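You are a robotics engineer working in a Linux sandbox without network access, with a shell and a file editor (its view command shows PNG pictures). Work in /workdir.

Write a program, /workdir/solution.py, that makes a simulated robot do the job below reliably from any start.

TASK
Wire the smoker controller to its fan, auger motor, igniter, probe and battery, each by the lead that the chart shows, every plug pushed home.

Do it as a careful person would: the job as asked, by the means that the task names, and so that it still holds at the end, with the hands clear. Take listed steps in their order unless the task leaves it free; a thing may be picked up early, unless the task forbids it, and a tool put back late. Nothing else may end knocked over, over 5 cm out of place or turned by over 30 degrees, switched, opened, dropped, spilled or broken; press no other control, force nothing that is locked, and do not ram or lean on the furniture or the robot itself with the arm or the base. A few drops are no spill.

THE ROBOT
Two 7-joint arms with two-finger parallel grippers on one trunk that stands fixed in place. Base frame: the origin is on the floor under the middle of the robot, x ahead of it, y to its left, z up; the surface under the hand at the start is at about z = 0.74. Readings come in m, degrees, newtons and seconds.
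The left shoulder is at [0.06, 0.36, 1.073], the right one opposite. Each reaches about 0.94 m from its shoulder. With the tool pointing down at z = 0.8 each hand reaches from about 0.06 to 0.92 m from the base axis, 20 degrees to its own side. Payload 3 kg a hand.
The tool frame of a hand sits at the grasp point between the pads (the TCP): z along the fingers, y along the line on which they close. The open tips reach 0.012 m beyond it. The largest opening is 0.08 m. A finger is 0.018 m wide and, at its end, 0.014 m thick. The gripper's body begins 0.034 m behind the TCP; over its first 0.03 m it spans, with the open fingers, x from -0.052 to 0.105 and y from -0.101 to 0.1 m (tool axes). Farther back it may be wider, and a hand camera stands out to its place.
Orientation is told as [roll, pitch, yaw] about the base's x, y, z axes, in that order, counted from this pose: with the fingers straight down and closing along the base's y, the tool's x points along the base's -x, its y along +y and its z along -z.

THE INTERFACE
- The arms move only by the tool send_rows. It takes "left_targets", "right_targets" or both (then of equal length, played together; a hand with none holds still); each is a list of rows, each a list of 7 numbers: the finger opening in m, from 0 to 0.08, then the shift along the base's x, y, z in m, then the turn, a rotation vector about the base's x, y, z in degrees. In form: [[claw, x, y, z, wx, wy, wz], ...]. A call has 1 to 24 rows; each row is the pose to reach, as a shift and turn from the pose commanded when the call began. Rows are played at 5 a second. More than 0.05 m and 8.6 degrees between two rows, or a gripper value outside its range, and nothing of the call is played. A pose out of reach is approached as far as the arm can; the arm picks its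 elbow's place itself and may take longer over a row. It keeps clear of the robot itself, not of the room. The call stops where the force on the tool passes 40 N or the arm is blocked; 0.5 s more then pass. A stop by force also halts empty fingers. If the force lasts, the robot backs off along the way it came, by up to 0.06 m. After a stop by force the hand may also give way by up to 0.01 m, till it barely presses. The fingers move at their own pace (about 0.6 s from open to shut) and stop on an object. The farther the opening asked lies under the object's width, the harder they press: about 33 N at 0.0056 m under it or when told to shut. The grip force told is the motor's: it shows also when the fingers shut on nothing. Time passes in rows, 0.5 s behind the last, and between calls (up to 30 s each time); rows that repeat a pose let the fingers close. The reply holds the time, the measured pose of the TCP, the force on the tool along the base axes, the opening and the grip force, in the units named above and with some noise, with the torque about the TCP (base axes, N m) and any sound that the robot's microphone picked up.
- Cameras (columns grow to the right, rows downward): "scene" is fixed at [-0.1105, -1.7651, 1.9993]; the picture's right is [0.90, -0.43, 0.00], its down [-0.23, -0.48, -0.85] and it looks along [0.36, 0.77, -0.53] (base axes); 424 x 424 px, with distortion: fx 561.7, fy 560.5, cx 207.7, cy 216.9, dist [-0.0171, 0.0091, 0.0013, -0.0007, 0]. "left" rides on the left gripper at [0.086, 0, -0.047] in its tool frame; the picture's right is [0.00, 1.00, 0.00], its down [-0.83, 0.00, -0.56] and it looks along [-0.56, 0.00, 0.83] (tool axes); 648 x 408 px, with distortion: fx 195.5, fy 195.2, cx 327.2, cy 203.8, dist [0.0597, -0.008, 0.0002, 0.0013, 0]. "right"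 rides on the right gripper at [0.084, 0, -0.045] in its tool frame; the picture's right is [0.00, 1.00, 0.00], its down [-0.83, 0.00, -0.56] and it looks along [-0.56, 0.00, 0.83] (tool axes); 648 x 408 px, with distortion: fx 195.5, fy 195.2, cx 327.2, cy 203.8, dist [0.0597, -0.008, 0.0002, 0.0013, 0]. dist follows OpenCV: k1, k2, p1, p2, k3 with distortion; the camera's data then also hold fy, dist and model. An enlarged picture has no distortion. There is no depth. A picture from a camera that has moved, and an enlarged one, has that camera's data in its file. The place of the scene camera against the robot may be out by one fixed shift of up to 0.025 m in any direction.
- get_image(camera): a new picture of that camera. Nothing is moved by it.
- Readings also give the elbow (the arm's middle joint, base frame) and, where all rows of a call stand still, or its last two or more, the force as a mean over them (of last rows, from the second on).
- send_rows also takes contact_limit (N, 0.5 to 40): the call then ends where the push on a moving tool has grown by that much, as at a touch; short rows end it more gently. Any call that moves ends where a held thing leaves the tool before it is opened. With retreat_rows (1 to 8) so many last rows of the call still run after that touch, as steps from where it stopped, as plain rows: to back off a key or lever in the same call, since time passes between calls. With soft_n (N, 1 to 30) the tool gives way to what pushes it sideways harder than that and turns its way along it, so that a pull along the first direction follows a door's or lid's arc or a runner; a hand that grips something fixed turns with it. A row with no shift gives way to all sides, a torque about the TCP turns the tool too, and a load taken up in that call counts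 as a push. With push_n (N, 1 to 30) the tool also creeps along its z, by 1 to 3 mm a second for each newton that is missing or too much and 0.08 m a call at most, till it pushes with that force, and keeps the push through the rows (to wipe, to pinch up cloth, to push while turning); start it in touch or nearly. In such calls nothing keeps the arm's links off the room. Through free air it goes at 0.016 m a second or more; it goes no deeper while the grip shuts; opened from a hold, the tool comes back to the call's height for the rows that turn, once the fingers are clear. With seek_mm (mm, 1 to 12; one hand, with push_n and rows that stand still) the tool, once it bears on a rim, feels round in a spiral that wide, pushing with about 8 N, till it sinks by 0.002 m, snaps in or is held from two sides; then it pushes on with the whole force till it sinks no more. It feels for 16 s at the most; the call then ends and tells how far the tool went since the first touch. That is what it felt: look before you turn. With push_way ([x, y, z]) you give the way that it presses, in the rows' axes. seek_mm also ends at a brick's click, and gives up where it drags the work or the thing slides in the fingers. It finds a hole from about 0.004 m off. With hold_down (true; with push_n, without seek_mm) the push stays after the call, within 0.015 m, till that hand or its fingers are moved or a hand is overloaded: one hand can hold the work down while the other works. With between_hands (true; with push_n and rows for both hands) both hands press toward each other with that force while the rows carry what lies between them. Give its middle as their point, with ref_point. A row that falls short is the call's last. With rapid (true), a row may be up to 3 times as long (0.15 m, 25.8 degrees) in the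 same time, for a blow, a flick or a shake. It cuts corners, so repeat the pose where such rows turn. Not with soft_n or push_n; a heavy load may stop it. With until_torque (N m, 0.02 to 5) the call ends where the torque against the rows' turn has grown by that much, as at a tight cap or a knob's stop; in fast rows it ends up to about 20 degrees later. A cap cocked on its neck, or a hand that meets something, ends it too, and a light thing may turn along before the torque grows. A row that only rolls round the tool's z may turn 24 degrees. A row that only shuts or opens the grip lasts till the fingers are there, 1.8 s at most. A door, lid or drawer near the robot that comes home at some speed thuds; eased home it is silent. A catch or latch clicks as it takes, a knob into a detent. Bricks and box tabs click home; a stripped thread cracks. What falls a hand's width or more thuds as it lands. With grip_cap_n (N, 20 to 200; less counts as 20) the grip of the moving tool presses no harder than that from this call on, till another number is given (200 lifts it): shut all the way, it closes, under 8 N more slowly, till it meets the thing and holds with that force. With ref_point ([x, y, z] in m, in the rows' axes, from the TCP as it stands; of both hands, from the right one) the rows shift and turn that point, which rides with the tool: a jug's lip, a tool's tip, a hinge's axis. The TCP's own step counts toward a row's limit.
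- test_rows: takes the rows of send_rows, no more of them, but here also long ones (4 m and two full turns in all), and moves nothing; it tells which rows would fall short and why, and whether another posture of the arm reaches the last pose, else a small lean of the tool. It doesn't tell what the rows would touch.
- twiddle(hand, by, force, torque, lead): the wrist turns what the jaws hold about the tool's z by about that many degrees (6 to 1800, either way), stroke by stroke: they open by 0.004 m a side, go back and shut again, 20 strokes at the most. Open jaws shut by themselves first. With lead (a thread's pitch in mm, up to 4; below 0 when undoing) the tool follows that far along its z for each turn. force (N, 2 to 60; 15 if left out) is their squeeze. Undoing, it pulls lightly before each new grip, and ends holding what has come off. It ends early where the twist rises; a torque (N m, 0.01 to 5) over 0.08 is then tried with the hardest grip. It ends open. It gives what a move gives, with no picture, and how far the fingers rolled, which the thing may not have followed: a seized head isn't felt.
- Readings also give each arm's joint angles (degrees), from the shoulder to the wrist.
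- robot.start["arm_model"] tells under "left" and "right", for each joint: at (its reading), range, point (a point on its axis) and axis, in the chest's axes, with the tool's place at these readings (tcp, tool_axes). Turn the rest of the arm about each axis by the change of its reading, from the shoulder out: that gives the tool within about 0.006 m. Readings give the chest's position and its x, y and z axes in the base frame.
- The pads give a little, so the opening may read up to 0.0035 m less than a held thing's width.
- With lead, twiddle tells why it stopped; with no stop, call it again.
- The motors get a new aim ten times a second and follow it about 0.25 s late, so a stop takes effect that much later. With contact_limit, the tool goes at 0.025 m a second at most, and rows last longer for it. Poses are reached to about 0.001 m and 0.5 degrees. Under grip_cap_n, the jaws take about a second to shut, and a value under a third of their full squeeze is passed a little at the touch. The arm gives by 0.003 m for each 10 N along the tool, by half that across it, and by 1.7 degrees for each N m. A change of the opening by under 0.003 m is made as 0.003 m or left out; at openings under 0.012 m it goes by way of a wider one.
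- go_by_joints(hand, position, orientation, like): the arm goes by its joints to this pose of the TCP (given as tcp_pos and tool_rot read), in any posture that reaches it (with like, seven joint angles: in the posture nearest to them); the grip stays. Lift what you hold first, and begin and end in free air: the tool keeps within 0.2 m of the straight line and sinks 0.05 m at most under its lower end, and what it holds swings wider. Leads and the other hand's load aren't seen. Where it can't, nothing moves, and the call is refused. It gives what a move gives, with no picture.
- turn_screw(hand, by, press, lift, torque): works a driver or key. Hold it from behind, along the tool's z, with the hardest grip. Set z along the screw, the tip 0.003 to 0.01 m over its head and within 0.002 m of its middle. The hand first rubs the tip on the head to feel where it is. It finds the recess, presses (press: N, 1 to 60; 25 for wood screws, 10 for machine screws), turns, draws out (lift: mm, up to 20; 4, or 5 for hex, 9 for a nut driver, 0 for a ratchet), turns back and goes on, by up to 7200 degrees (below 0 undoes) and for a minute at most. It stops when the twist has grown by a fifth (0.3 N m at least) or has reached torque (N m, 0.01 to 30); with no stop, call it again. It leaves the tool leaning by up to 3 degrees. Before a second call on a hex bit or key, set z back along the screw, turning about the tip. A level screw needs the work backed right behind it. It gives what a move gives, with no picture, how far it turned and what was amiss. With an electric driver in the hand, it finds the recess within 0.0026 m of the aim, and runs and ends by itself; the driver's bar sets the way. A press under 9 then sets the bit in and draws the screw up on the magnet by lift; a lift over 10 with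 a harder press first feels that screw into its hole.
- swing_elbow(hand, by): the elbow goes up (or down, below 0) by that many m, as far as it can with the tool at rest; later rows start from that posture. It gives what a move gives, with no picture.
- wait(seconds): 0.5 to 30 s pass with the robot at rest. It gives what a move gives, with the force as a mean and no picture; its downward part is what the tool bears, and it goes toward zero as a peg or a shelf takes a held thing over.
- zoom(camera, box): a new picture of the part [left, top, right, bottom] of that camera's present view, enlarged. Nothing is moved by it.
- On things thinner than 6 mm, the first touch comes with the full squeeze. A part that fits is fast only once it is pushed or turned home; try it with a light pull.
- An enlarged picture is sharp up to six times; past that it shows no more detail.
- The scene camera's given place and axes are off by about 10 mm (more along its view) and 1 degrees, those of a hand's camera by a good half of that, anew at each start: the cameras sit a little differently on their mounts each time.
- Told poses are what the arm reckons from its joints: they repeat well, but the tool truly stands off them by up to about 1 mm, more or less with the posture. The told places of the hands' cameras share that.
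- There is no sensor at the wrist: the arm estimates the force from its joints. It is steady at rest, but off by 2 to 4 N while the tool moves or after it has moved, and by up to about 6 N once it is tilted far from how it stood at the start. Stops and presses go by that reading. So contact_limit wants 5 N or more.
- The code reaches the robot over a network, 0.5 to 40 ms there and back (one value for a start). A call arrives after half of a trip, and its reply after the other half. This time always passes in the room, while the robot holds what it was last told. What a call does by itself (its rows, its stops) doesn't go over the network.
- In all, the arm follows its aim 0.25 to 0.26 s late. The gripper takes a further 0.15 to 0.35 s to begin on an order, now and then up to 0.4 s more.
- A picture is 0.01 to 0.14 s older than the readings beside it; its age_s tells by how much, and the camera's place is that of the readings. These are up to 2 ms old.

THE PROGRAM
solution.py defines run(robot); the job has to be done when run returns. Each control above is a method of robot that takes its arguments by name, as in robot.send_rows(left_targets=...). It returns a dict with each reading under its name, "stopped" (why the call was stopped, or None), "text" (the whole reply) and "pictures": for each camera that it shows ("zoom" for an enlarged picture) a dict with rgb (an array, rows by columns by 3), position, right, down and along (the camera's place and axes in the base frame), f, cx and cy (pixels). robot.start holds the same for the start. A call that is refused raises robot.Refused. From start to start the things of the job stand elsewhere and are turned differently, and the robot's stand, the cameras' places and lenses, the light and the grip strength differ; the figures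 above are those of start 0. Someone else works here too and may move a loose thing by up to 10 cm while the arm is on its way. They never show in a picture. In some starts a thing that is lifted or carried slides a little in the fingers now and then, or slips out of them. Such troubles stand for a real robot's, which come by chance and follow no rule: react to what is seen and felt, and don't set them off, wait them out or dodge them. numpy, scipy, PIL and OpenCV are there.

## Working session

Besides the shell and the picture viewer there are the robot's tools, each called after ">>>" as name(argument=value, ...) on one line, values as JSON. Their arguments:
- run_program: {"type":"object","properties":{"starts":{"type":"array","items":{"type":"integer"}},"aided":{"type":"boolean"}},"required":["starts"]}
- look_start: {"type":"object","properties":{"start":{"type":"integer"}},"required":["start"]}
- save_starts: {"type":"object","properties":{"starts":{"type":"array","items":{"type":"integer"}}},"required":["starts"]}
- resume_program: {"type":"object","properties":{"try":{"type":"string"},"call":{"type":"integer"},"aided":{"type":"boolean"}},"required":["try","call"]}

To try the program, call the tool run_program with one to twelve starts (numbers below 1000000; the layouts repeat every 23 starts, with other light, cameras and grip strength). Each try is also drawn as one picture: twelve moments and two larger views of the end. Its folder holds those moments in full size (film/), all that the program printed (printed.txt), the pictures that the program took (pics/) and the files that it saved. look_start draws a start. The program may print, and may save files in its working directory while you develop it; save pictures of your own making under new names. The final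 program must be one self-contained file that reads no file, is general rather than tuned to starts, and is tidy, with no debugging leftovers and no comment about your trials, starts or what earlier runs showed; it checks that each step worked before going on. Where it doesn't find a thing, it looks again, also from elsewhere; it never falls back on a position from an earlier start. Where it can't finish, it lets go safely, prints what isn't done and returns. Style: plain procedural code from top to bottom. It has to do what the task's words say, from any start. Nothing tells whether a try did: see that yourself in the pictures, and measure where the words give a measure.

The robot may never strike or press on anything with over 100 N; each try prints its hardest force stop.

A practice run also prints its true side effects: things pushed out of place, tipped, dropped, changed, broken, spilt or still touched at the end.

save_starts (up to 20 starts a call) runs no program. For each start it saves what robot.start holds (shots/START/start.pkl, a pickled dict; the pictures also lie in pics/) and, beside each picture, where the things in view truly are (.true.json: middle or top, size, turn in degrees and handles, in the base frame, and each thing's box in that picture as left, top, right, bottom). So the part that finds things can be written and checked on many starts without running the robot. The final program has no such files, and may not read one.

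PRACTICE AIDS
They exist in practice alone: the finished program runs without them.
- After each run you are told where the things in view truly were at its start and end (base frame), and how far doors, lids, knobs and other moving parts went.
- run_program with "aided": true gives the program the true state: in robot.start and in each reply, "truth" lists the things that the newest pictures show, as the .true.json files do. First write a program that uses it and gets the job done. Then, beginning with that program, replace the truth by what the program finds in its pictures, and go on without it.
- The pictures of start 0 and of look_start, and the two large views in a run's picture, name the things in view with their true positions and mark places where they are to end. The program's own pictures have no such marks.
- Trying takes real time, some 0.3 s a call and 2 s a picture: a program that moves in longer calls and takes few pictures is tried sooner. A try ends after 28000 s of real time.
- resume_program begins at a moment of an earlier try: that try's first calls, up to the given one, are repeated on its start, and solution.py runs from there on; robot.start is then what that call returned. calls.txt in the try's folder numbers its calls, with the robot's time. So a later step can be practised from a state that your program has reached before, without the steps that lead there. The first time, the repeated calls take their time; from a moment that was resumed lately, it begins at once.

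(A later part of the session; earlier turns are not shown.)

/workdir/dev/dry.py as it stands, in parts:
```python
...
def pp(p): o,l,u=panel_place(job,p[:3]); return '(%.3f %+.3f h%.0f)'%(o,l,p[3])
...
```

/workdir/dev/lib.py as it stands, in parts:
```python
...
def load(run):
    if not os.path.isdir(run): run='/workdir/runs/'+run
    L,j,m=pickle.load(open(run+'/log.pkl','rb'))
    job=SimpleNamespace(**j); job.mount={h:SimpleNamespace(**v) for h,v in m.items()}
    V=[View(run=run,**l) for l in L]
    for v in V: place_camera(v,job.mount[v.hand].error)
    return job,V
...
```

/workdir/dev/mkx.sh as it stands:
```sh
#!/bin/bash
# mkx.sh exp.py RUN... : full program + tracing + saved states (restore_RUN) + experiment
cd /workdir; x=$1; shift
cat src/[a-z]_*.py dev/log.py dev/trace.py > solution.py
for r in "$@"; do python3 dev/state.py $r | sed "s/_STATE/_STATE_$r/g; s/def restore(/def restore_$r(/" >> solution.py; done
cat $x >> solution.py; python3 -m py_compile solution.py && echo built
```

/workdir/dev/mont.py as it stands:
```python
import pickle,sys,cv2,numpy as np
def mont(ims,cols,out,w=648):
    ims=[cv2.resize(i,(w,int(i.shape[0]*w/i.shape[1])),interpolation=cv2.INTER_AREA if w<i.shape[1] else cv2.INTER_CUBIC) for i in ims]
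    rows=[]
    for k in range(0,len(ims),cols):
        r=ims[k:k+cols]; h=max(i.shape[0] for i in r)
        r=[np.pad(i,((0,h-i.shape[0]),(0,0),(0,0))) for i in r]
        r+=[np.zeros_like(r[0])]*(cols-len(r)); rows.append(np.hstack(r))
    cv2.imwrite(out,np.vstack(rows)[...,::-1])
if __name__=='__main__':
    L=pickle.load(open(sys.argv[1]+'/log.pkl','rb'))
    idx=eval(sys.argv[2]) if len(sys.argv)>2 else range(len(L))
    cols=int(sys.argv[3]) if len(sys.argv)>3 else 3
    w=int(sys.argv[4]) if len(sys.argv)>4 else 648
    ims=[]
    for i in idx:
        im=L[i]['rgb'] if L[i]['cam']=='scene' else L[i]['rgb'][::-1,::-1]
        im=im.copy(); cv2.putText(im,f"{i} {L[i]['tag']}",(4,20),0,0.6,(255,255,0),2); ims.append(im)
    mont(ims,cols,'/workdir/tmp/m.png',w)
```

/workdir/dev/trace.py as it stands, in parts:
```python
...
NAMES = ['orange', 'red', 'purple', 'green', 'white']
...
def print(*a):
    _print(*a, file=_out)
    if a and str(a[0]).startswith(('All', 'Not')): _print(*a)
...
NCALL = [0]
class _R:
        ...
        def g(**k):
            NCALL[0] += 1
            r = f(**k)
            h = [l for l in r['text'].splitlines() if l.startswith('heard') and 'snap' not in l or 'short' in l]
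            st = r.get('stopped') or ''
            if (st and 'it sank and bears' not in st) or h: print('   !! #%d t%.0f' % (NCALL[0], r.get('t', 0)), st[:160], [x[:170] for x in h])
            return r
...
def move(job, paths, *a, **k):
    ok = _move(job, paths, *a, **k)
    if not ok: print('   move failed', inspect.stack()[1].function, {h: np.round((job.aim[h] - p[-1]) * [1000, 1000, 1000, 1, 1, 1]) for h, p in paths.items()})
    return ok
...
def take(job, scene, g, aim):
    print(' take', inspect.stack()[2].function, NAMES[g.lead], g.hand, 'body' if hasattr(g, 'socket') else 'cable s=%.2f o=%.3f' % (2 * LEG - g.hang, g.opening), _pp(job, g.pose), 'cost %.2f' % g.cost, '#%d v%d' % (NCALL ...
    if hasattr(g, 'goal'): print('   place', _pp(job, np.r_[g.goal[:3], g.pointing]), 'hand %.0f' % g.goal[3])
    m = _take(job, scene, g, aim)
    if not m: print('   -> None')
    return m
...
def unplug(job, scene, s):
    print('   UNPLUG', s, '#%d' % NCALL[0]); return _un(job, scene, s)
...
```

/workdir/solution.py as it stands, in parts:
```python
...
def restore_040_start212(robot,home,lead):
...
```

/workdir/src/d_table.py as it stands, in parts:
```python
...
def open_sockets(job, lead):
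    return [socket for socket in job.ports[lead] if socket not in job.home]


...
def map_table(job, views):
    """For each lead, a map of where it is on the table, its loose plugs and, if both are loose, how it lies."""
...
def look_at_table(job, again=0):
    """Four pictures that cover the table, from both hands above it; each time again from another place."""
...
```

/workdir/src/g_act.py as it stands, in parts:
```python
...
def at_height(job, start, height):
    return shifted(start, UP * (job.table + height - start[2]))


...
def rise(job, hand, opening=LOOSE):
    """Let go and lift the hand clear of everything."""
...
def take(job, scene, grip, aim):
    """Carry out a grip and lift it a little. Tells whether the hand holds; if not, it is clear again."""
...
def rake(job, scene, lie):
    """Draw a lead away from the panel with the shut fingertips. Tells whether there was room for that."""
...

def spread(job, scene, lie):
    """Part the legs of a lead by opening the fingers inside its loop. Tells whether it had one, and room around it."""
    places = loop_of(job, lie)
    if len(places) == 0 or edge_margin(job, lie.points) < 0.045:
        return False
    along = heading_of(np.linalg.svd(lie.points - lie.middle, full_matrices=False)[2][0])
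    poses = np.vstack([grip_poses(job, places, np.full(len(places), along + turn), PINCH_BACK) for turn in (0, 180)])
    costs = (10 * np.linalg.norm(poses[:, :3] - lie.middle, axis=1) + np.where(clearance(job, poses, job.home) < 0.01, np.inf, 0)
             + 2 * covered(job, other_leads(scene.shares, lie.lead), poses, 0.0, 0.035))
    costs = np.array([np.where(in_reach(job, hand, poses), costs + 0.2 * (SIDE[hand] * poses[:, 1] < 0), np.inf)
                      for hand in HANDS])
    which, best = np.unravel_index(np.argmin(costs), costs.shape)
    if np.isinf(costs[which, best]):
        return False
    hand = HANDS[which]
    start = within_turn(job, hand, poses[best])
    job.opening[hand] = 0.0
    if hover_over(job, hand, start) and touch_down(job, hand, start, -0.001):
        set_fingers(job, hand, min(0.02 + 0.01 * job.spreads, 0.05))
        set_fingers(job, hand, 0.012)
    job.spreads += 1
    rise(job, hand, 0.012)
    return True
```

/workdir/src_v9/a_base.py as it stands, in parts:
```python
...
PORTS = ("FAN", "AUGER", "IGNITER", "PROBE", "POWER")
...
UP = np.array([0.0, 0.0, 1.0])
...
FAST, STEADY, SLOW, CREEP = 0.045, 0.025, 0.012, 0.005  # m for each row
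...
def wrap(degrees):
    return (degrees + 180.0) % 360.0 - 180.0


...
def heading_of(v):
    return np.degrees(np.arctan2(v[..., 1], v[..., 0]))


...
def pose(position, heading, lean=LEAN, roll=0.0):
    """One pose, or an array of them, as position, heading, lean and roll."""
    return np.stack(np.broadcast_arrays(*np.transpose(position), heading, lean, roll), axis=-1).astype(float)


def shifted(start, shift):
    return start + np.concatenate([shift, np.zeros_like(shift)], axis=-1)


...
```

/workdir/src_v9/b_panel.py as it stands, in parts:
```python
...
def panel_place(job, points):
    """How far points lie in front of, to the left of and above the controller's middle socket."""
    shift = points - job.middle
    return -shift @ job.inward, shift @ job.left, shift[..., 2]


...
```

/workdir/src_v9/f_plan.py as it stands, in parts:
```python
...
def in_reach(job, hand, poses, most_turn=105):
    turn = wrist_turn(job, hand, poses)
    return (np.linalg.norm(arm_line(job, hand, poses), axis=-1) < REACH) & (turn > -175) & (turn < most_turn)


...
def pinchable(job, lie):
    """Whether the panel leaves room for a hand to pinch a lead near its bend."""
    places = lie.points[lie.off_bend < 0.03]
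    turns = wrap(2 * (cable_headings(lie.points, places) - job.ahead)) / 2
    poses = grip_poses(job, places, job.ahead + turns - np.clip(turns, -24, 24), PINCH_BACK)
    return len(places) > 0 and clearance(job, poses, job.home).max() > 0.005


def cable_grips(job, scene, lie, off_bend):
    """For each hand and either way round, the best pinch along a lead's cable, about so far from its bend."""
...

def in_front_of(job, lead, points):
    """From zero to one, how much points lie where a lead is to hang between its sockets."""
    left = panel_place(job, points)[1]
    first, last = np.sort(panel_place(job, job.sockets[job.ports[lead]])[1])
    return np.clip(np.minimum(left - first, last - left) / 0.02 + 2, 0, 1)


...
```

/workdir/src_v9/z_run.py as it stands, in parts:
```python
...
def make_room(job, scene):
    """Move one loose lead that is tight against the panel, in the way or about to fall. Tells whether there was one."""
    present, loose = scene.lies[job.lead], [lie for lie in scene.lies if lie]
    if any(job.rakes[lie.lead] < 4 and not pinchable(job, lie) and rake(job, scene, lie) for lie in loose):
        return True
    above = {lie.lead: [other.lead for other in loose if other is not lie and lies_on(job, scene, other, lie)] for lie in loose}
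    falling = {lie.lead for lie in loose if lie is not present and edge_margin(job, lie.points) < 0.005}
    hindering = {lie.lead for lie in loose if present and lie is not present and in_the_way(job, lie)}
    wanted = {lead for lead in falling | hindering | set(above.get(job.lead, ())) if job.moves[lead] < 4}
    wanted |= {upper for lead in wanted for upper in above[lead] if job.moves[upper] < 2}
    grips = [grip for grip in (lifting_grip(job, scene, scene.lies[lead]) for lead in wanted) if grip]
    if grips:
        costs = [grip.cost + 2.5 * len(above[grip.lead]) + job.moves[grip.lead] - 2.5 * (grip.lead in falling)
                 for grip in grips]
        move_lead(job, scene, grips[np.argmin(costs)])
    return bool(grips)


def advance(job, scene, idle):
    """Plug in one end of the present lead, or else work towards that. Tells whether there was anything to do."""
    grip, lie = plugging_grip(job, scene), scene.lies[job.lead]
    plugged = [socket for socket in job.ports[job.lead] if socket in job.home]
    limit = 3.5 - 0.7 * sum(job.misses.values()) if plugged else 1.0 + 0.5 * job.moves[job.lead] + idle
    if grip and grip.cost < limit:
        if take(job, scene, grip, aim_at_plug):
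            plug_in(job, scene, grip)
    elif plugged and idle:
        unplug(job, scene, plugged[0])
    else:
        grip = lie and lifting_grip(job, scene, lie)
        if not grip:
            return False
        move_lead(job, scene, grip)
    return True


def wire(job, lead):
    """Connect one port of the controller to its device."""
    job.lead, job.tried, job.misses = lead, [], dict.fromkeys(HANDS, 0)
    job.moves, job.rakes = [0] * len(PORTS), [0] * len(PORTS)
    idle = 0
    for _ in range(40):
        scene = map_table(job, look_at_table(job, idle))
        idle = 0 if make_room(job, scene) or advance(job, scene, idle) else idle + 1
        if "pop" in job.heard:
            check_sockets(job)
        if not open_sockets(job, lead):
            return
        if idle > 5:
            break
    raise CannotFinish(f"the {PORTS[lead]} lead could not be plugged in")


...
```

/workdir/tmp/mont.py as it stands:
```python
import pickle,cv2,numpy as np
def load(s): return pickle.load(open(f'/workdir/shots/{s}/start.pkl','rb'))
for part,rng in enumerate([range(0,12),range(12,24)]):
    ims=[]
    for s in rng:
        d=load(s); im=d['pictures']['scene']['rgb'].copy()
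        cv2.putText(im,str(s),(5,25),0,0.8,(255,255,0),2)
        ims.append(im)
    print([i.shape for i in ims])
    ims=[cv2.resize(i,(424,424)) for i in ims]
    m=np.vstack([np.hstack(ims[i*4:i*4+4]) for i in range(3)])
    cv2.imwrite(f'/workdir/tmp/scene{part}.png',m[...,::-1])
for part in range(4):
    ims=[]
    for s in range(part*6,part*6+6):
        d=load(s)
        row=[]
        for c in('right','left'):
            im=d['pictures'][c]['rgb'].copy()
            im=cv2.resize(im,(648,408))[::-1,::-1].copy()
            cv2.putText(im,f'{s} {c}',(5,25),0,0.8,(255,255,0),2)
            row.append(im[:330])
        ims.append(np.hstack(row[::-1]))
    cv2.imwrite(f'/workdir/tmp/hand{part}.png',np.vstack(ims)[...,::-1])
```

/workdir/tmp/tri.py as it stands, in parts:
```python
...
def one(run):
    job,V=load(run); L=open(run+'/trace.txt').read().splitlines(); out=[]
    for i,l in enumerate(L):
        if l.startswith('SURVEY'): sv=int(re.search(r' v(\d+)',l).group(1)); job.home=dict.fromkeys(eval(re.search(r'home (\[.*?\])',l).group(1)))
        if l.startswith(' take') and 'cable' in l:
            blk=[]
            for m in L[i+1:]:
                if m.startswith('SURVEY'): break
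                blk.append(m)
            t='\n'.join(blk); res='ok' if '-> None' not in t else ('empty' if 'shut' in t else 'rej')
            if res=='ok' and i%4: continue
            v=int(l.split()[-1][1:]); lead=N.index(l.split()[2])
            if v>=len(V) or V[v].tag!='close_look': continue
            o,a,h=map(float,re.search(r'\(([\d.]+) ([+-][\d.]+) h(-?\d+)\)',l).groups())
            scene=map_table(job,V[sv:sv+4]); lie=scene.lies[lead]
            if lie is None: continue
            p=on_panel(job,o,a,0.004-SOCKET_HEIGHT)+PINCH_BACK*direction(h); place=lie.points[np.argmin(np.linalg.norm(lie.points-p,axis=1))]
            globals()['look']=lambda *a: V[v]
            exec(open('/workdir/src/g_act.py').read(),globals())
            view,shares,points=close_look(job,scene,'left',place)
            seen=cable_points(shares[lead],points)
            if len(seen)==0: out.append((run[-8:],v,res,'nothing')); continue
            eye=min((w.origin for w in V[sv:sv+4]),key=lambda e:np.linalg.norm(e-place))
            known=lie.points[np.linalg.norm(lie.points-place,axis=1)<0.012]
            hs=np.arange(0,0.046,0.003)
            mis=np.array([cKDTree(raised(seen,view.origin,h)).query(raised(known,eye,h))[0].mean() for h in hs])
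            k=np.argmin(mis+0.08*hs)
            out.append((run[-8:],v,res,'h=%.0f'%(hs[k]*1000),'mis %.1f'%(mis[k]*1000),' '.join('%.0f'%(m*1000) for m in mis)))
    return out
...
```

View /workdir/tmp/m.png

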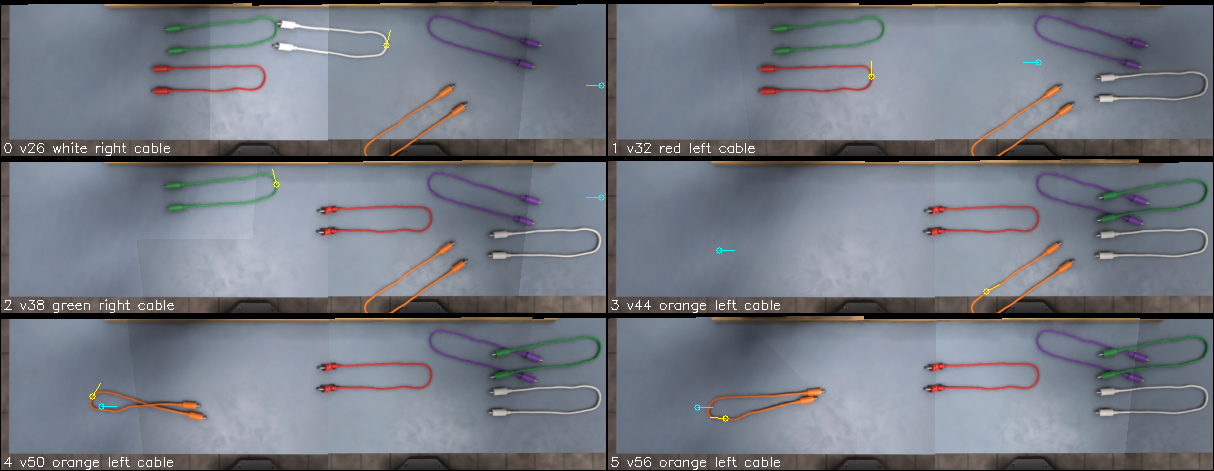

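```bash
cd /workdir; for r in runs/032_* runs/033_* runs/040_*; do n=$(basename $r); echo -n "$n L$(( ${n##*start} % 23 )): "; grep -E '^ take .*cable s=' $r/trace.txt | awk '{split($6,a,"="); t++; if (a[2]<0.195) printf "%s%s%s ", substr($3,1,1), a[2], $8} END {print " /" t}'; done; cat dev/lib.py; ls shots/5; python3 -c "
import json;print(json.load(open('shots/5/pics/000_scene.true.json')))" | head -c 1500
```

```text
032_start161 L0: r0.13(0.262  /10
032_start162 L1:  /8
032_start171 L10: o0.18(0.257  /12
032_start176 L15:  /7
032_start177 L16:  /5
032_start182 L21:  /10
032_start183 L22:  /9
032_start188 L4: p0.09(0.254 p0.16(0.254 w0.18(0.174  /13
032_start189 L5: o0.17(0.257  /8
032_start191 L7: w0.19(0.149  /12
032_start192 L8:  /8
032_start195 L11:  /9
033_start184 L0: r0.19(0.257  /10
033_start186 L2:  /11
033_start187 L3: p0.12(0.086  /11
033_start190 L6: g0.19(0.062  /13
033_start193 L9:  /10
033_start196 L12: p0.19(0.058 w0.14(0.230 w0.14(0.189 w0.18(0.166 w0.19(0.206  /21
033_start197 L13: r0.17(0.188  /10
033_start198 L14: g0.04(0.114 g0.17(0.205 g0.19(0.166 g0.19(0.182 g0.19(0.170 g0.19(0.172 g0.19(0.168 g0.19(0.178 g0.19(0.172 g0.19(0.172 g0.18(0.168 g0.19(0.178 g0.19(0.174 g0.18(0.160 g0.19(0.176 g0.19(0.152 g0.19(0.134  /46
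033_start200 L16: r0.14(0.038 p0.19(0.144 p0.19(0.173 r0.14(0.036  /17
033_start201 L17:  /10
033_start202 L18: w0.16(0.085 w0.19(0.154 g0.19(0.117  /13
033_start203 L19:  /9
040_start204 L20: o0.19(0.086 w0.15(0.103  /11
040_start205 L21:  /10
040_start206 L22: w0.15(0.207  /8
040_start207 L0: r0.19(0.257 r0.19(0.156  /14
040_start208 L1:  /9
040_start209 L2:  /10
040_start210 L3: w0.19(0.036  /11
040_start211 L4:  /9
040_start212 L5: o0.17(0.257 o0.15(0.154 o0.19(0.196  /16
040_start214 L7:  /17
040_start221 L14: p0.18(0.146  /10
040_start223 L16:  /12
import pickle,glob,sys,os
exec(''.join(open(f).read() for f in sorted(glob.glob('/workdir/src/[a-y]_*.py'))))
sys.path.insert(0,'/workdir/dev')
from mont import mont
np.set_printoptions(precision=4,suppress=True,linewidth=200)
class View(SimpleNamespace):
    @property
    def rgb(self):
        if '_rgb' not in self.__dict__: self._rgb=cv2.imread('%s/v/%03d.png'%(self.run,self.index))[...,::-1].copy()
        return self._rgb
def load(run):
    if not os.path.isdir(run): run='/workdir/runs/'+run
    L,j,m=pickle.load(open(run+'/log.pkl','rb'))
    job=SimpleNamespace(**j); job.mount={h:SimpleNamespace(**v) for h,v in m.items()}
    V=[View(run=run,**l) for l in L]
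    for v in V: place_camera(v,job.mount[v.hand].error)
    return job,V
def show(ims,cols=4,w=480,labels=None,flip=False,out='/workdir/tmp/m.png'):
    o=[]
    for k,im in enumerate(ims):
        im=(im[::-1,::-1] if flip else im).copy()
        if labels is not None: cv2.putText(im,str(labels[k]),(4,int(22*im.shape[1]/w)),0,0.6*im.shape[1]/w,(255,255,0),max(1,int(1.5*im.shape[1]/w)))
        o.append(im)
    mont(o,cols,out,w)
pics
start.pkl
{'time_s': 0.0, 'things': [{'name': 'orange lead', 'centre': [0.534, -0.095, 0.741], 'corners': [[0.498, -0.016, 0.739], [0.476, -0.034, 0.735], [0.57, -0.188, 0.746], [0.606, -0.163, 0.746]], 'top_z': 0.746, 'box': [262, 228, 299, 303]}, {'name': 'orange plug', 'centre': [0.582, -0.205, 0.746], 'size': [0.013, 0.013, 0.046], 'yaw': -146.0, 'tilt': 90, 'foot_top_z': [0.739, 0.754], 'box': [296, 217, 304, 233]}, {'name': 'orange plug', 'centre': [0.618, -0.18, 0.746], 'size': [0.013, 0.013, 0.046], 'yaw': -146.0, 'tilt': 90, 'foot_top_z': [0.739, 0.754], 'box': [280, 212, 287, 229]}, {'name': 'red lead', 'centre': [0.645, 0.271, 0.742], 'corners': [[0.665, 0.369, 0.746], [0.621, 0.367, 0.746], [0.629, 0.19, 0.742], [0.666, 0.19, 0.742]], 'top_z': 0.746, 'box': [90, 295, 162, 343]}, {'name': 'red plug', 'centre': [0.62, 0.388, 0.746], 'size': [0.013, 0.013, 0.046], 'yaw': 169.0, 'tilt': 90, 'foot_top_z': [0.74, 0.753]}, {'name': 'red plug', 'centre': [0.664, 0.389, 0.746], 'size': [0.013, 0.013, 0.046], 'yaw': 29.0, 'tilt': 90, 'foot_top_z': [0.74, 0.753], 'box': [74, 342, 91, 356]}, {'name': 'purple lead', 'centre': [0.727, -0.231, 0.742], 'corners': [[0.738, -0.147, 0.742], [0.678, -0.317, 0.746], [0.72, -0.33, 0.746], [0.766, -0.153, 0.742]], 'top_z': 0.746, 'box': [236, 159, 307, 195]}, {'name': 'purple plug', 'centre': [0.672,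 -0.337, 0.746], 'size': [0.013, 0.013, 0.046], 'yaw': 59.0, 'tilt': 90, 'foot_top_z': [0.74, 0.753], 'box': [307, 167, 323, 174]}, {'name': 'purple 
```

```bash
cd /workdir; for r in 040_start207 040_start211 040_start212 032_start171 032_start188 032_start161; do python3 dev/seq.py $r 0 0 1.6 0.6 -0.58 >/dev/null; cp tmp/m.png tmp/i_$r.png; done; python3 -c "
import cv2,numpy as np
I=[cv2.imread('tmp/i_%s.png'%r) for r in '040_start207 040_start211 040_start212 032_start171 032_start188 032_start161'.split()]
cv2.imwrite('tmp/m.png',np.vstack([np.hstack(I[k:k+2]) for k in (0,2,4)]))"; cat dev/dry.py
```

```text
# dry.py RUN a b : what the present planner would do on the logged surveys of a run
exec(open('/workdir/dev/lib.py').read())
exec(open('/workdir/src/z_run.py').read())
import re,time
N=['orange','red','purple','green','white']
def pp(p): o,l,u=panel_place(job,p[:3]); return '(%.3f %+.3f h%.0f)'%(o,l,p[3])
def move_lead(job,scene,g): print('  lift',N[g.lead][0],g.hand[0],pp(g.pose),'->',pp(np.r_[g.goal[:3],g.pointing]),'hand %.0f c%.2f'%(g.goal[3],g.cost),end='')
def take(job,scene,g,aim): print('  plug',g.hand[0],pp(g.pose),'o%.3f'%g.opening,'->',g.socket,'c%.2f'%g.cost,end='')
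def hover_over(job,hand,p): print('  rake',hand[0],pp(p),end='')
def rise(*a): pass
def unplug(job,scene,s): print('  unplug',end='')
run=sys.argv[1]; job,V=load(run)
S=[l for l in open('/workdir/runs/%s/trace.txt'%run) if l.startswith('SURVEY')]
for n in eval(sys.argv[2]):
    l=S[n]; v=int(re.search(r' v(\d+)',l).group(1)); job.lead=N.index(l.split()[5]); job.home=dict.fromkeys(eval(re.search(r'home (\[.*?\])',l).group(1)))
    job.unplugged=[]; job.rakes=[0]*5; job.spreads=0
    job.tried,job.moves,job.misses=[],[0]*5,dict.fromkeys(HANDS,0)
    t=time.time(); scene=map_table(job,V[v:v+4]); print(n,N[job.lead][0],[len(p) for p in scene.plugs],end='')
    g=plugging_grip(job,scene); print(' d%.2f'%(g.cost if g else np.inf),end='')
    make_room(job,scene) or advance(job,scene,0); print('  %.1fs'%(time.time()-t))
```

View /workdir/tmp/m.png

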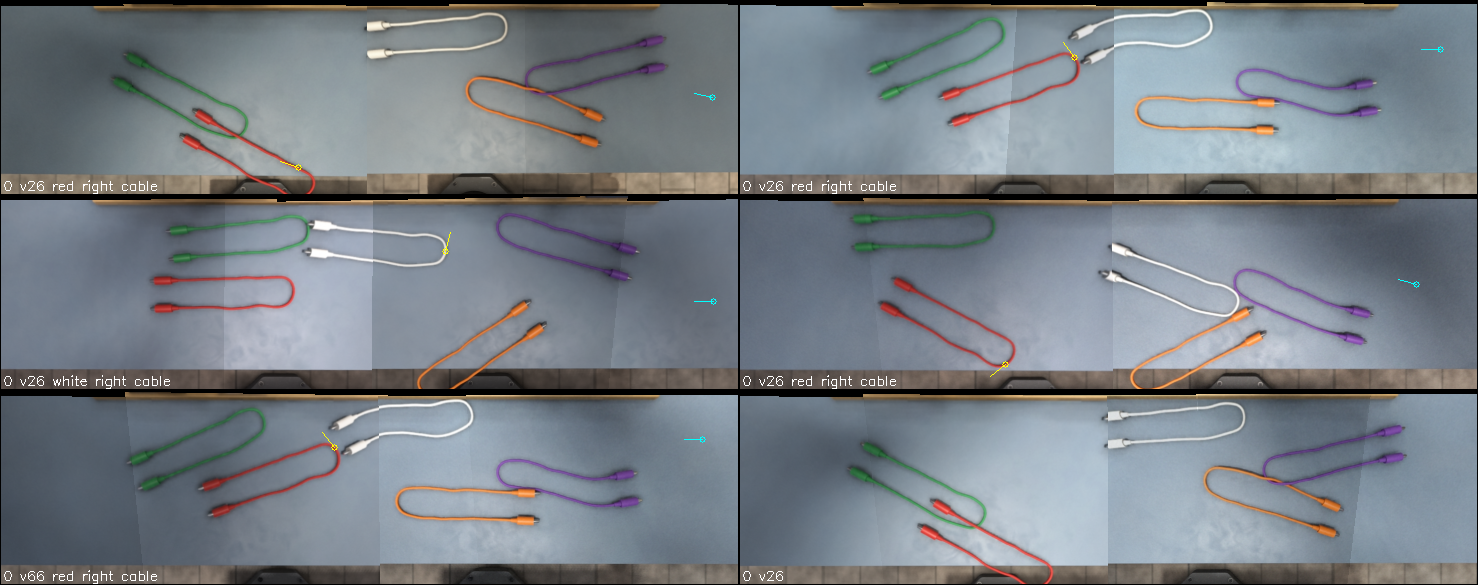

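```bash
cd /workdir; python3 - <<'E'
import re
p='src/g_act.py'; s=open(p).read()
s=s.replace('''def spread(job, scene, lie):''','''def draw_in(job, scene, lie):
    """Swing a lead about its plugs, so that its bend comes on to the table. Tells whether it can be pinched for that."""
    grips = cable_grips(job, scene, lie, 0.0)
    pivot = lie.points[lie.from_plug < lie.from_plug.min() + 0.02].mean(axis=0)
    for grip in sorted(grips, key=lambda grip: grip.cost):
        turn = -20.0 if (grip.place - pivot) @ job.left > 0 else 20.0
        arm = Rotation.from_rotvec(turn * UP, degrees=True).apply(grip.pose[:3] - pivot)
        grip.goal = pose(pivot + arm, grip.pose[3] + turn)
        if in_reach(job, grip.hand, grip.goal, 125):
            job.rakes[lie.lead] += 1
            if take(job, scene, grip, aim_at_cable):
                grip.goal[3] = grip.pose[3] + turn
                move(job, {grip.hand: [at_height(job, grip.goal, 0.03), shifted(grip.goal, UP * 0.004)]}, SLOW)
                rise(job, grip.hand)
            return True
    return False


def spread(job, scene, lie):''')
open(p,'w').write(s)
p='src/f_plan.py'; s=open(p).read()
s=s.replace('''def in_front_of(job, lead, points):''','''def overhangs(job, lie):
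    """Whether a lead runs over the table's front edge and has its bend beyond it."""
    return lie.off_bend.min() > 0.012 and job.free[1] - panel_place(job, lie.bend)[0] < 0.012


def in_front_of(job, lead, points):''')
open(p,'w').write(s)
p='src/z_run.py'; s=open(p).read()
s=s.replace('''    if any(job.rakes[lie.lead] < 4 and not pinchable(job, lie) and rake(job, scene, lie) for lie in loose):
        return True
''','''    for lie in loose:
        shift = draw_in if overhangs(job, lie) else None if pinchable(job, lie) else rake
        if shift and job.rakes[lie.lead] < 4 and shift(job, scene, lie):
            return True
''')
s=s.replace('''    elif plugged and idle:
        unplug(job, scene, plugged[0])
    else:
''','''    elif plugged and idle:
        unplug(job, scene, plugged[0])
    elif not (lie and job.spreads < min(job.moves[job.lead], 6) and spread(job, scene, lie)):
''')
s=s.replace("job.moves, job.rakes = [0] * len(PORTS), [0] * len(PORTS)","job.moves, job.rakes, job.spreads = [0] * len(PORTS), [0] * len(PORTS), 0")
open(p,'w').write(s)
p='dev/trace.py'; s=open(p).read()
s+='''_di = draw_in
def draw_in(job, scene, lie):
    n = NCALL[0]; r = _di(job, scene, lie)
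    print('   DRAW', NAMES[lie.lead], r, '#%d' % n); return r
'''
s=s.replace("if hasattr(g, 'goal'): print(","if hasattr(g, 'pointing'): print(")
open(p,'w').write(s)
p='dev/dry.py'; s=open(p).read()
s=s.replace("def take(job,scene,g,aim): print('  plug',g.hand[0],pp(g.pose),'o%.3f'%g.opening,'->',g.socket,'c%.2f'%g.cost,end='')","def take(job,scene,g,aim): print('  plug' if hasattr(g,'socket') else '  DRAW',g.hand[0],pp(g.pose),'o%.3f'%g.opening,'->',g.socket if hasattr(g,'socket') else pp(g.goal),'c%.2f'%g.cost,end='')")
open(p,'w').write(s)
E
for r in 040_start207 040_start212 032_start171 032_start161 033_start184 032_start189; do python3 dev/dry.py $r "[0]"; done; python3 dev/dry.py 032_start188 "range(0,16)"; cat dev/brief.py; cat dev/state.py
```

```text
0 o [2, 2, 2, 2, 2] dinf  DRAW l (0.257 +0.124 h70) o0.020 -> (0.199 +0.113 h90) c0.56  1.6s
0 o [2, 2, 2, 2, 2] d12.24  DRAW r (0.257 -0.098 h-62) o0.020 -> (0.204 -0.083 h-82) c0.84  1.6s
0 o [2, 2, 2, 2, 2] d12.33  DRAW l (0.257 -0.046 h-63) o0.020 -> (0.198 -0.036 h-83) c0.59  1.5s
0 o [2, 2, 2, 2, 2] dinf  DRAW l (0.261 +0.116 h68) o0.020 -> (0.199 +0.104 h88) c0.43  1.5s
0 o [2, 2, 2, 2, 2] dinf  DRAW l (0.257 +0.122 h69) o0.020 -> (0.198 +0.111 h89) c0.58  1.7s
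0 o [2, 2, 2, 2, 2] d12.26  DRAW r (0.257 -0.098 h-63) o0.020 -> (0.204 -0.083 h-83) c0.81  1.6s
0 o [2, 2, 2, 2, 2] d10.32  lift r r (0.080 +0.067 h40) -> (0.068 -0.523 h90) hand 16 c0.92  2.1s
1 o [2, 2, 2, 2, 2] d10.25  lift g l (0.044 +0.180 h-12) -> (0.083 -0.165 h90) hand -30 c3.01  1.7s
2 o [2, 2, 2, 2, 2] d10.41  lift o l (0.164 -0.034 h1) -> (0.173 +0.476 h-90) hand 4 c0.43  2.2s
3 o [2, 2, 2, 2, 2] d10.16  lift o l (0.164 -0.034 h2) -> (0.173 +0.476 h-90) hand 5 c0.46  2.2s
4 o [2, 2, 2, 2, 2] d0.01  plug l (0.151 +0.283 h-92) o0.022 -> 5 c0.01  1.6s
5 o [1, 2, 2, 2, 2] d0.00  plug l (0.195 +0.281 h-83) o0.022 -> 0 c0.00  1.5s
6 r [0, 2, 2, 2, 2] dinf  lift g r (0.070 -0.166 h-8) -> (0.173 -0.545 h90) hand -16 c1.00  1.8s
7 r [0, 2, 2, 2, 2] dinf  lift w l (0.038 -0.158 h-10) -> (0.159 +0.315 h90) hand -44 c2.20  1.4s
8 r [0, 2, 2, 2, 2] dinf  lift r r (0.076 -0.520 h-7) -> (0.173 -0.144 h90) hand 0 c1.01  1.6s
9 r [0, 2, 2, 2, 2] d0.42  plug r (0.150 +0.051 h90) o0.022 -> 1 c0.42  1.2s
10 r [0, 1, 2, 2, 2] d0.10  plug l (0.212 +0.081 h77) o0.026 -> 6 c0.10  1.0s
11 p [0, 0, 2, 2, 2] d8.22  lift p r (0.124 -0.195 h20) -> (0.173 +0.057 h-90) hand 26 c0.39  1.5s
12 p [0, 0, 2, 2, 2] d4.61  DRAW r (0.254 -0.222 h-4) o0.020 -> (0.242 -0.245 h16) c1.91  0.9s
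13 p [0, 0, 2, 2, 2] d2.62  DRAW r (0.254 -0.297 h-29) o0.020 -> (0.206 -0.322 h-9) c0.96  0.9s
14 p [0, 0, 2, 2, 2] d0.31  plug r (0.136 -0.189 h120) o0.022 -> 7 c0.31  0.9s
15 p [0, 0, 1, 2, 2] d0.00  plug r (0.199 -0.089 h94) o0.022 -> 3 c0.00  0.7s
# compact trace: brief.py RUN [first survey] [last]
import sys,re
L=open('/workdir/runs/%s/trace.txt'%sys.argv[1]).read().splitlines()
a=int(sys.argv[2]) if len(sys.argv)>2 else 0; b=int(sys.argv[3]) if len(sys.argv)>3 else 999
n=-1; out=''
for l in L:
    if l.startswith('SURVEY'):
        n+=1
        if a<=n<=b: out+='\n%d %s %s:'%(n,l.split()[1],l.split()[5][0])
        continue
    if not a<=n<=b: continue
    w=l.split()
    if w[0]=='direct': out+=' d'+w[1]
    elif w[0]=='take': out+=' | %s %s %s %s c%s'%(w[1][:4],w[2][0],w[3][0].upper(),('body' if w[4]=='body' else w[5]),w[w.index('cost')+1])
    elif w[0]=='shut': out+=(' %s %s'%(w[1],w[2]) if abs(float(w[2][2:]))>1.5 or not(0.002<float(w[1][2:])<0.0032 or 0.011<float(w[1][2:])<0.0126) else '')
    elif w[0]=='plug_in': out+=' ->%s %s'%(w[2],w[4])
    elif w[0]=='push': out+=' %s(%s%s)%s%s'%(w[1],w[2],' %s %s'%(w[3],w[4]) if max(abs(float(w[3])),abs(float(w[4])))>1.5 else '',' %ss'%w[8] if int(w[8])>6 else '','!' if 'snap' in l else '') if w[1]!='p4' else ''
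    elif w[0]=='!!':
        m=re.search(r'at (\d+) N',l); out+=' !!%s %s'%(w[1],m.group(1)+'N' if m else ' '.join(w[3:])[:90])
    elif w[0] in('place','ring','free'): pass
    elif w[0]=='UNWIND': out+=' U'+w[1]
    else: out+=' '+' '.join(w)[:70]
print(out)
# state.py RUN -> prints python source that rebuilds the job of that run (for resume experiments)
import sys,pickle,base64,numpy as np
from types import SimpleNamespace
L,j,m=pickle.load(open('/workdir/runs/%s/log.pkl'%sys.argv[1],'rb'))
def plain(v):
    if isinstance(v,np.ndarray): return ('A',v.tolist())
    if isinstance(v,np.generic): return v.item()
    if isinstance(v,dict): return {k:plain(x) for k,x in v.items()}
    if isinstance(v,list): return [plain(x) for x in v]
    if isinstance(v,tuple): return tuple(plain(x) for x in v)
    return v
keep=('shoulder','free','left','inward','ahead','middle','table','sockets','ports','colours')
print('_STATE=%r'%(plain(({k:j[k] for k in keep},m)),))
print('''
def _un(v):
    if isinstance(v,tuple) and len(v)==2 and isinstance(v[0],str) and v[0]=='A': return np.array(v[1])
    if isinstance(v,dict): return {k:_un(x) for k,x in v.items()}
    if isinstance(v,list): return [_un(x) for x in v]
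    if isinstance(v,tuple): return tuple(_un(x) for x in v)
    return v
def restore(robot,home,lead):
    j,m=_un(_STATE)
    job=SimpleNamespace(robot=robot,reading=robot.start,heard='',aim={},home=dict.fromkeys(home),lead=lead,tried=[],moves=[0]*5,rakes=[0]*5,spreads=0,unplugged=[],misses=dict.fromkeys(HANDS,0),bias={h:np.zeros(3) for h in HANDS},**j)
    job.mount={h:SimpleNamespace(**v) for h,v in m.items()}
    for v in job.mount.values(): v.lens['rgb']=np.zeros((408,648,3),np.uint8)
    job.aim={h:measured_pose(job,h) for h in HANDS}
    job.opening={h:(0.0 if robot.start[h+'_gripper_force']>5 else min(robot.start[h+"_width"],0.08)) for h in HANDS}
    return job
''')
```

```bash
cd /workdir; python3 dev/seq.py 032_start188 11 14 1.6 0.5 -0.58; python3 dev/brief.py 032_start188 11 14
```

```text
24 surveys

11 #305 p: d8.22 | adva p R s=0.23 c0.39 w=0.0013 z=0.1 SHAKE r #314 v135
12 #323 p: RAKE purple False #323 d4.61 | adva p R s=0.09 c2.29
13 #342 p: RAKE purple False #342 d2.62 | adva p R s=0.16 c0.85 w=0.0020 z=0.2
14 #360 p: d0.31 | wire p R body c0.31 ->7 v152 p15(-3.5) S23(-0.2 -2.3 -0.0) 10s p23(0.8 -2.3 -0.2) p27(1.3 -2.1 -0.5) R23(2.0 -2.1 -2.5) R23(6.4 -2.3 0.7)! p24(6.9 -2.3 0.2) move failed rise {'right': array([ 0., -2., 4., -0., 0., 0.])}
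```

View /workdir/tmp/m.png

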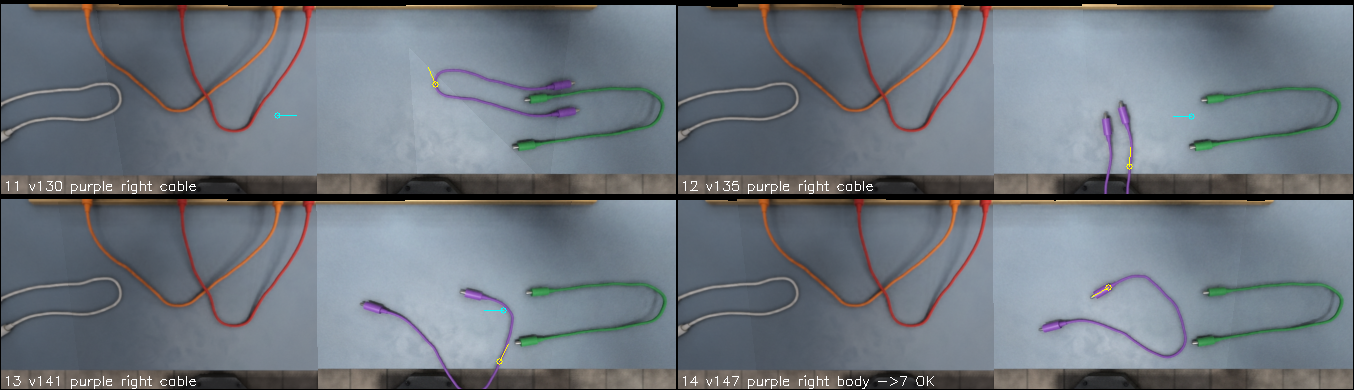

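```bash
cd /workdir; python3 - <<'E'
p='src/g_act.py'; s=open(p).read()
a=s.index('def draw_in('); b=s.index('def spread(')
s=s[:a]+'''def draw_in(job, scene, lie):
    """Slide a lead by one leg until its bend lies on the table. Tells whether it can be pinched for that."""
    plugs = lie.points[lie.from_plug < lie.from_plug.min() + 0.02].mean(axis=0)
    for grip in sorted(cable_grips(job, scene, lie, 0.0), key=lambda grip: grip.cost):
        grip.goal = shifted(grip.pose, job.inward * 0.065)
        grip.goal[3] += wrap(heading_of(grip.goal[:3] - plugs) - heading_of(grip.pose[:3] - plugs))
        if in_reach(job, grip.hand, grip.goal, 125):
            job.rakes[lie.lead] += 1
            if take(job, scene, grip, aim_at_cable):
                move(job, {grip.hand: [at_height(job, grip.goal, 0.03), shifted(grip.goal, UP * 0.004)]}, SLOW)
                rise(job, grip.hand)
            return True
    return False


'''+s[b:]
open(p,'w').write(s)
E
for r in 040_start207 040_start212 032_start171; do python3 dev/dry.py $r "[0]"; done; python3 dev/dry.py 032_start188 "[12,13]"; grep -n SURVEY runs/040_start212/trace.txt | head -3 | cut -c1-60
cat > tmp/x55.py <<'E'
def run(robot):
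    robot = _R(robot)
    job = restore_040_start212(robot, [], 0)
    job.lead, job.tried = 0, []
    job.moves[0] = 2
    job.spreads = 0
    for _ in range(14):
        scene = map_table(job, look_at_table(job))
        make_room(job, scene) or advance(job, scene, 0)
        if not open_sockets(job, 0): break
    scene = map_table(job, look_at_table(job))
E
dev/mkx.sh tmp/x55.py 040_start212
```

```text
0 o [2, 2, 2, 2, 2] dinf  DRAW l (0.257 +0.124 h70) o0.020 -> (0.192 +0.124 h92) c0.56  1.6s
0 o [2, 2, 2, 2, 2] d12.24  DRAW r (0.257 -0.098 h-62) o0.020 -> (0.192 -0.098 h-87) c0.84  1.5s
0 o [2, 2, 2, 2, 2] d12.33  DRAW l (0.257 -0.046 h-63) o0.020 -> (0.192 -0.046 h-85) c0.59  1.5s
12 p [0, 0, 2, 2, 2] d4.61  DRAW r (0.254 -0.222 h-4) o0.020 -> (0.189 -0.222 h53) c1.91  0.9s
13 p [0, 0, 2, 2, 2] d2.62  DRAW r (0.254 -0.297 h-29) o0.020 -> (0.189 -0.297 h-5) c0.96  0.9s
2:SURVEY #41 v26 t25 lead orange home [] o(0.170 -0.228 h-56
7:SURVEY #61 v32 t62 lead orange home [] o(0.170 -0.228 h-56
13:SURVEY #83 v38 t102 lead orange home [] o(0.170 -0.228 h-
built
```

>>> resume_program(try="040_start212", call=183)

```text
start 212: the program ran to its end; ended at 491 s after 148 calls; force stops 0; side effects: none; picture: runs/042_start212/film.png
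truly, at the start (base frame, m): orange lead middle [0.534, -0.095, 0.741]; orange plug middle [0.582, -0.205, 0.746], turned -146.0 degrees; orange plug middle [0.618, -0.18, 0.746], turned -146.0 degrees; red lead middle [0.645, 0.271, 0.742]; red plug middle [0.62, 0.388, 0.746], turned 169.0 degrees; red plug middle [0.664, 0.389, 0.746], turned 29.0 degrees; purple lead middle [0.727, -0.231, 0.742]; purple plug middle [0.672, -0.337, 0.746], turned 59.0 degrees; purple plug middle [0.714, -0.35, 0.746], turned 156.0 degrees; green lead middle [0.735, 0.245, 0.742]; green plug middle [0.7, 0.359, 0.746], turned 67.0 degrees; green plug middle [0.744, 0.364, 0.746], turned 64.0 degrees; white lead middle [0.717, 0.026, 0.742]; white plug middle [0.708, 0.145, 0.746], turned 55.0 degrees; white plug middle [0.751, 0.14, 0.747], turned 52.0 degrees
truly, at the end (base frame, m): orange lead middle [0.587, 0.386, 0.732]; orange plug middle [0.777, 0.395, 0.786], turned 87.0 degrees; orange plug middle [0.508, 0.373, 0.574], turned 86.0 degrees; red lead middle [0.677, -0.062, 0.743]; red plug middle [0.652, 0.057, 0.747], turned 160.0 degrees; red plug middle [0.695, 0.055, 0.747], turned 107.0 degrees; purple lead middle [0.728, -0.235, 0.742]; purple plug middle [0.673, -0.342, 0.747], turned 7.0 degrees; purple plug middle [0.714, -0.352, 0.747], turned 115.0 degrees; green lead middle [0.721, -0.407, 0.744]; green plug middle [0.678, -0.29, 0.748], turned -68.0 degrees; green plug middle [0.722, -0.292, 0.747], turned -57.0 degrees; white lead middle [0.629, -0.404, 0.743]; white plug middle [0.604, -0.286, 0.747], turned 176.0 degrees; white plug middle [0.645, -0.288, 0.747], turned 125.0 degrees; wiring chart middle [1.082, -0.041, 0.873], turned -84.0 degrees
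```

```bash
cd /workdir; python3 dev/brief.py 042_start212; python3 dev/seq.py 042_start212 0 11 1.8 0.66 0
```

```text
0 #5 o: RAKE orange False #5 d0.09 | run o L body c0.09 -> None
1 #14 o: RAKE orange False #14 d0.70 | run o L body c0.70 -> None
2 #23 o: RAKE orange False #23 d1.27 | run o L body c1.27 -> None
3 #32 o: RAKE orange False #32 d1.87 | run o L body c1.87 -> None
4 #41 o: RAKE orange False #41 d2.47 SPREAD orange 1 #41
5 #53 o: d4.16 SPREAD orange 2 #53
6 #65 o: d4.32 | adva o L s=0.20 c0.42
7 #85 o: dinf SPREAD orange 3 #85
8 #97 o: d0.29 | run o L body c0.29 ->5 v43 p15(-4.4) S23(0.5)! p23(0.7)
9 #123 o: dinf
10 #128 o: dinf
11 #133 o: dinf
12 #138 o: dinf
13 #143 o: dinf
14 #148 o:
15 surveys
```

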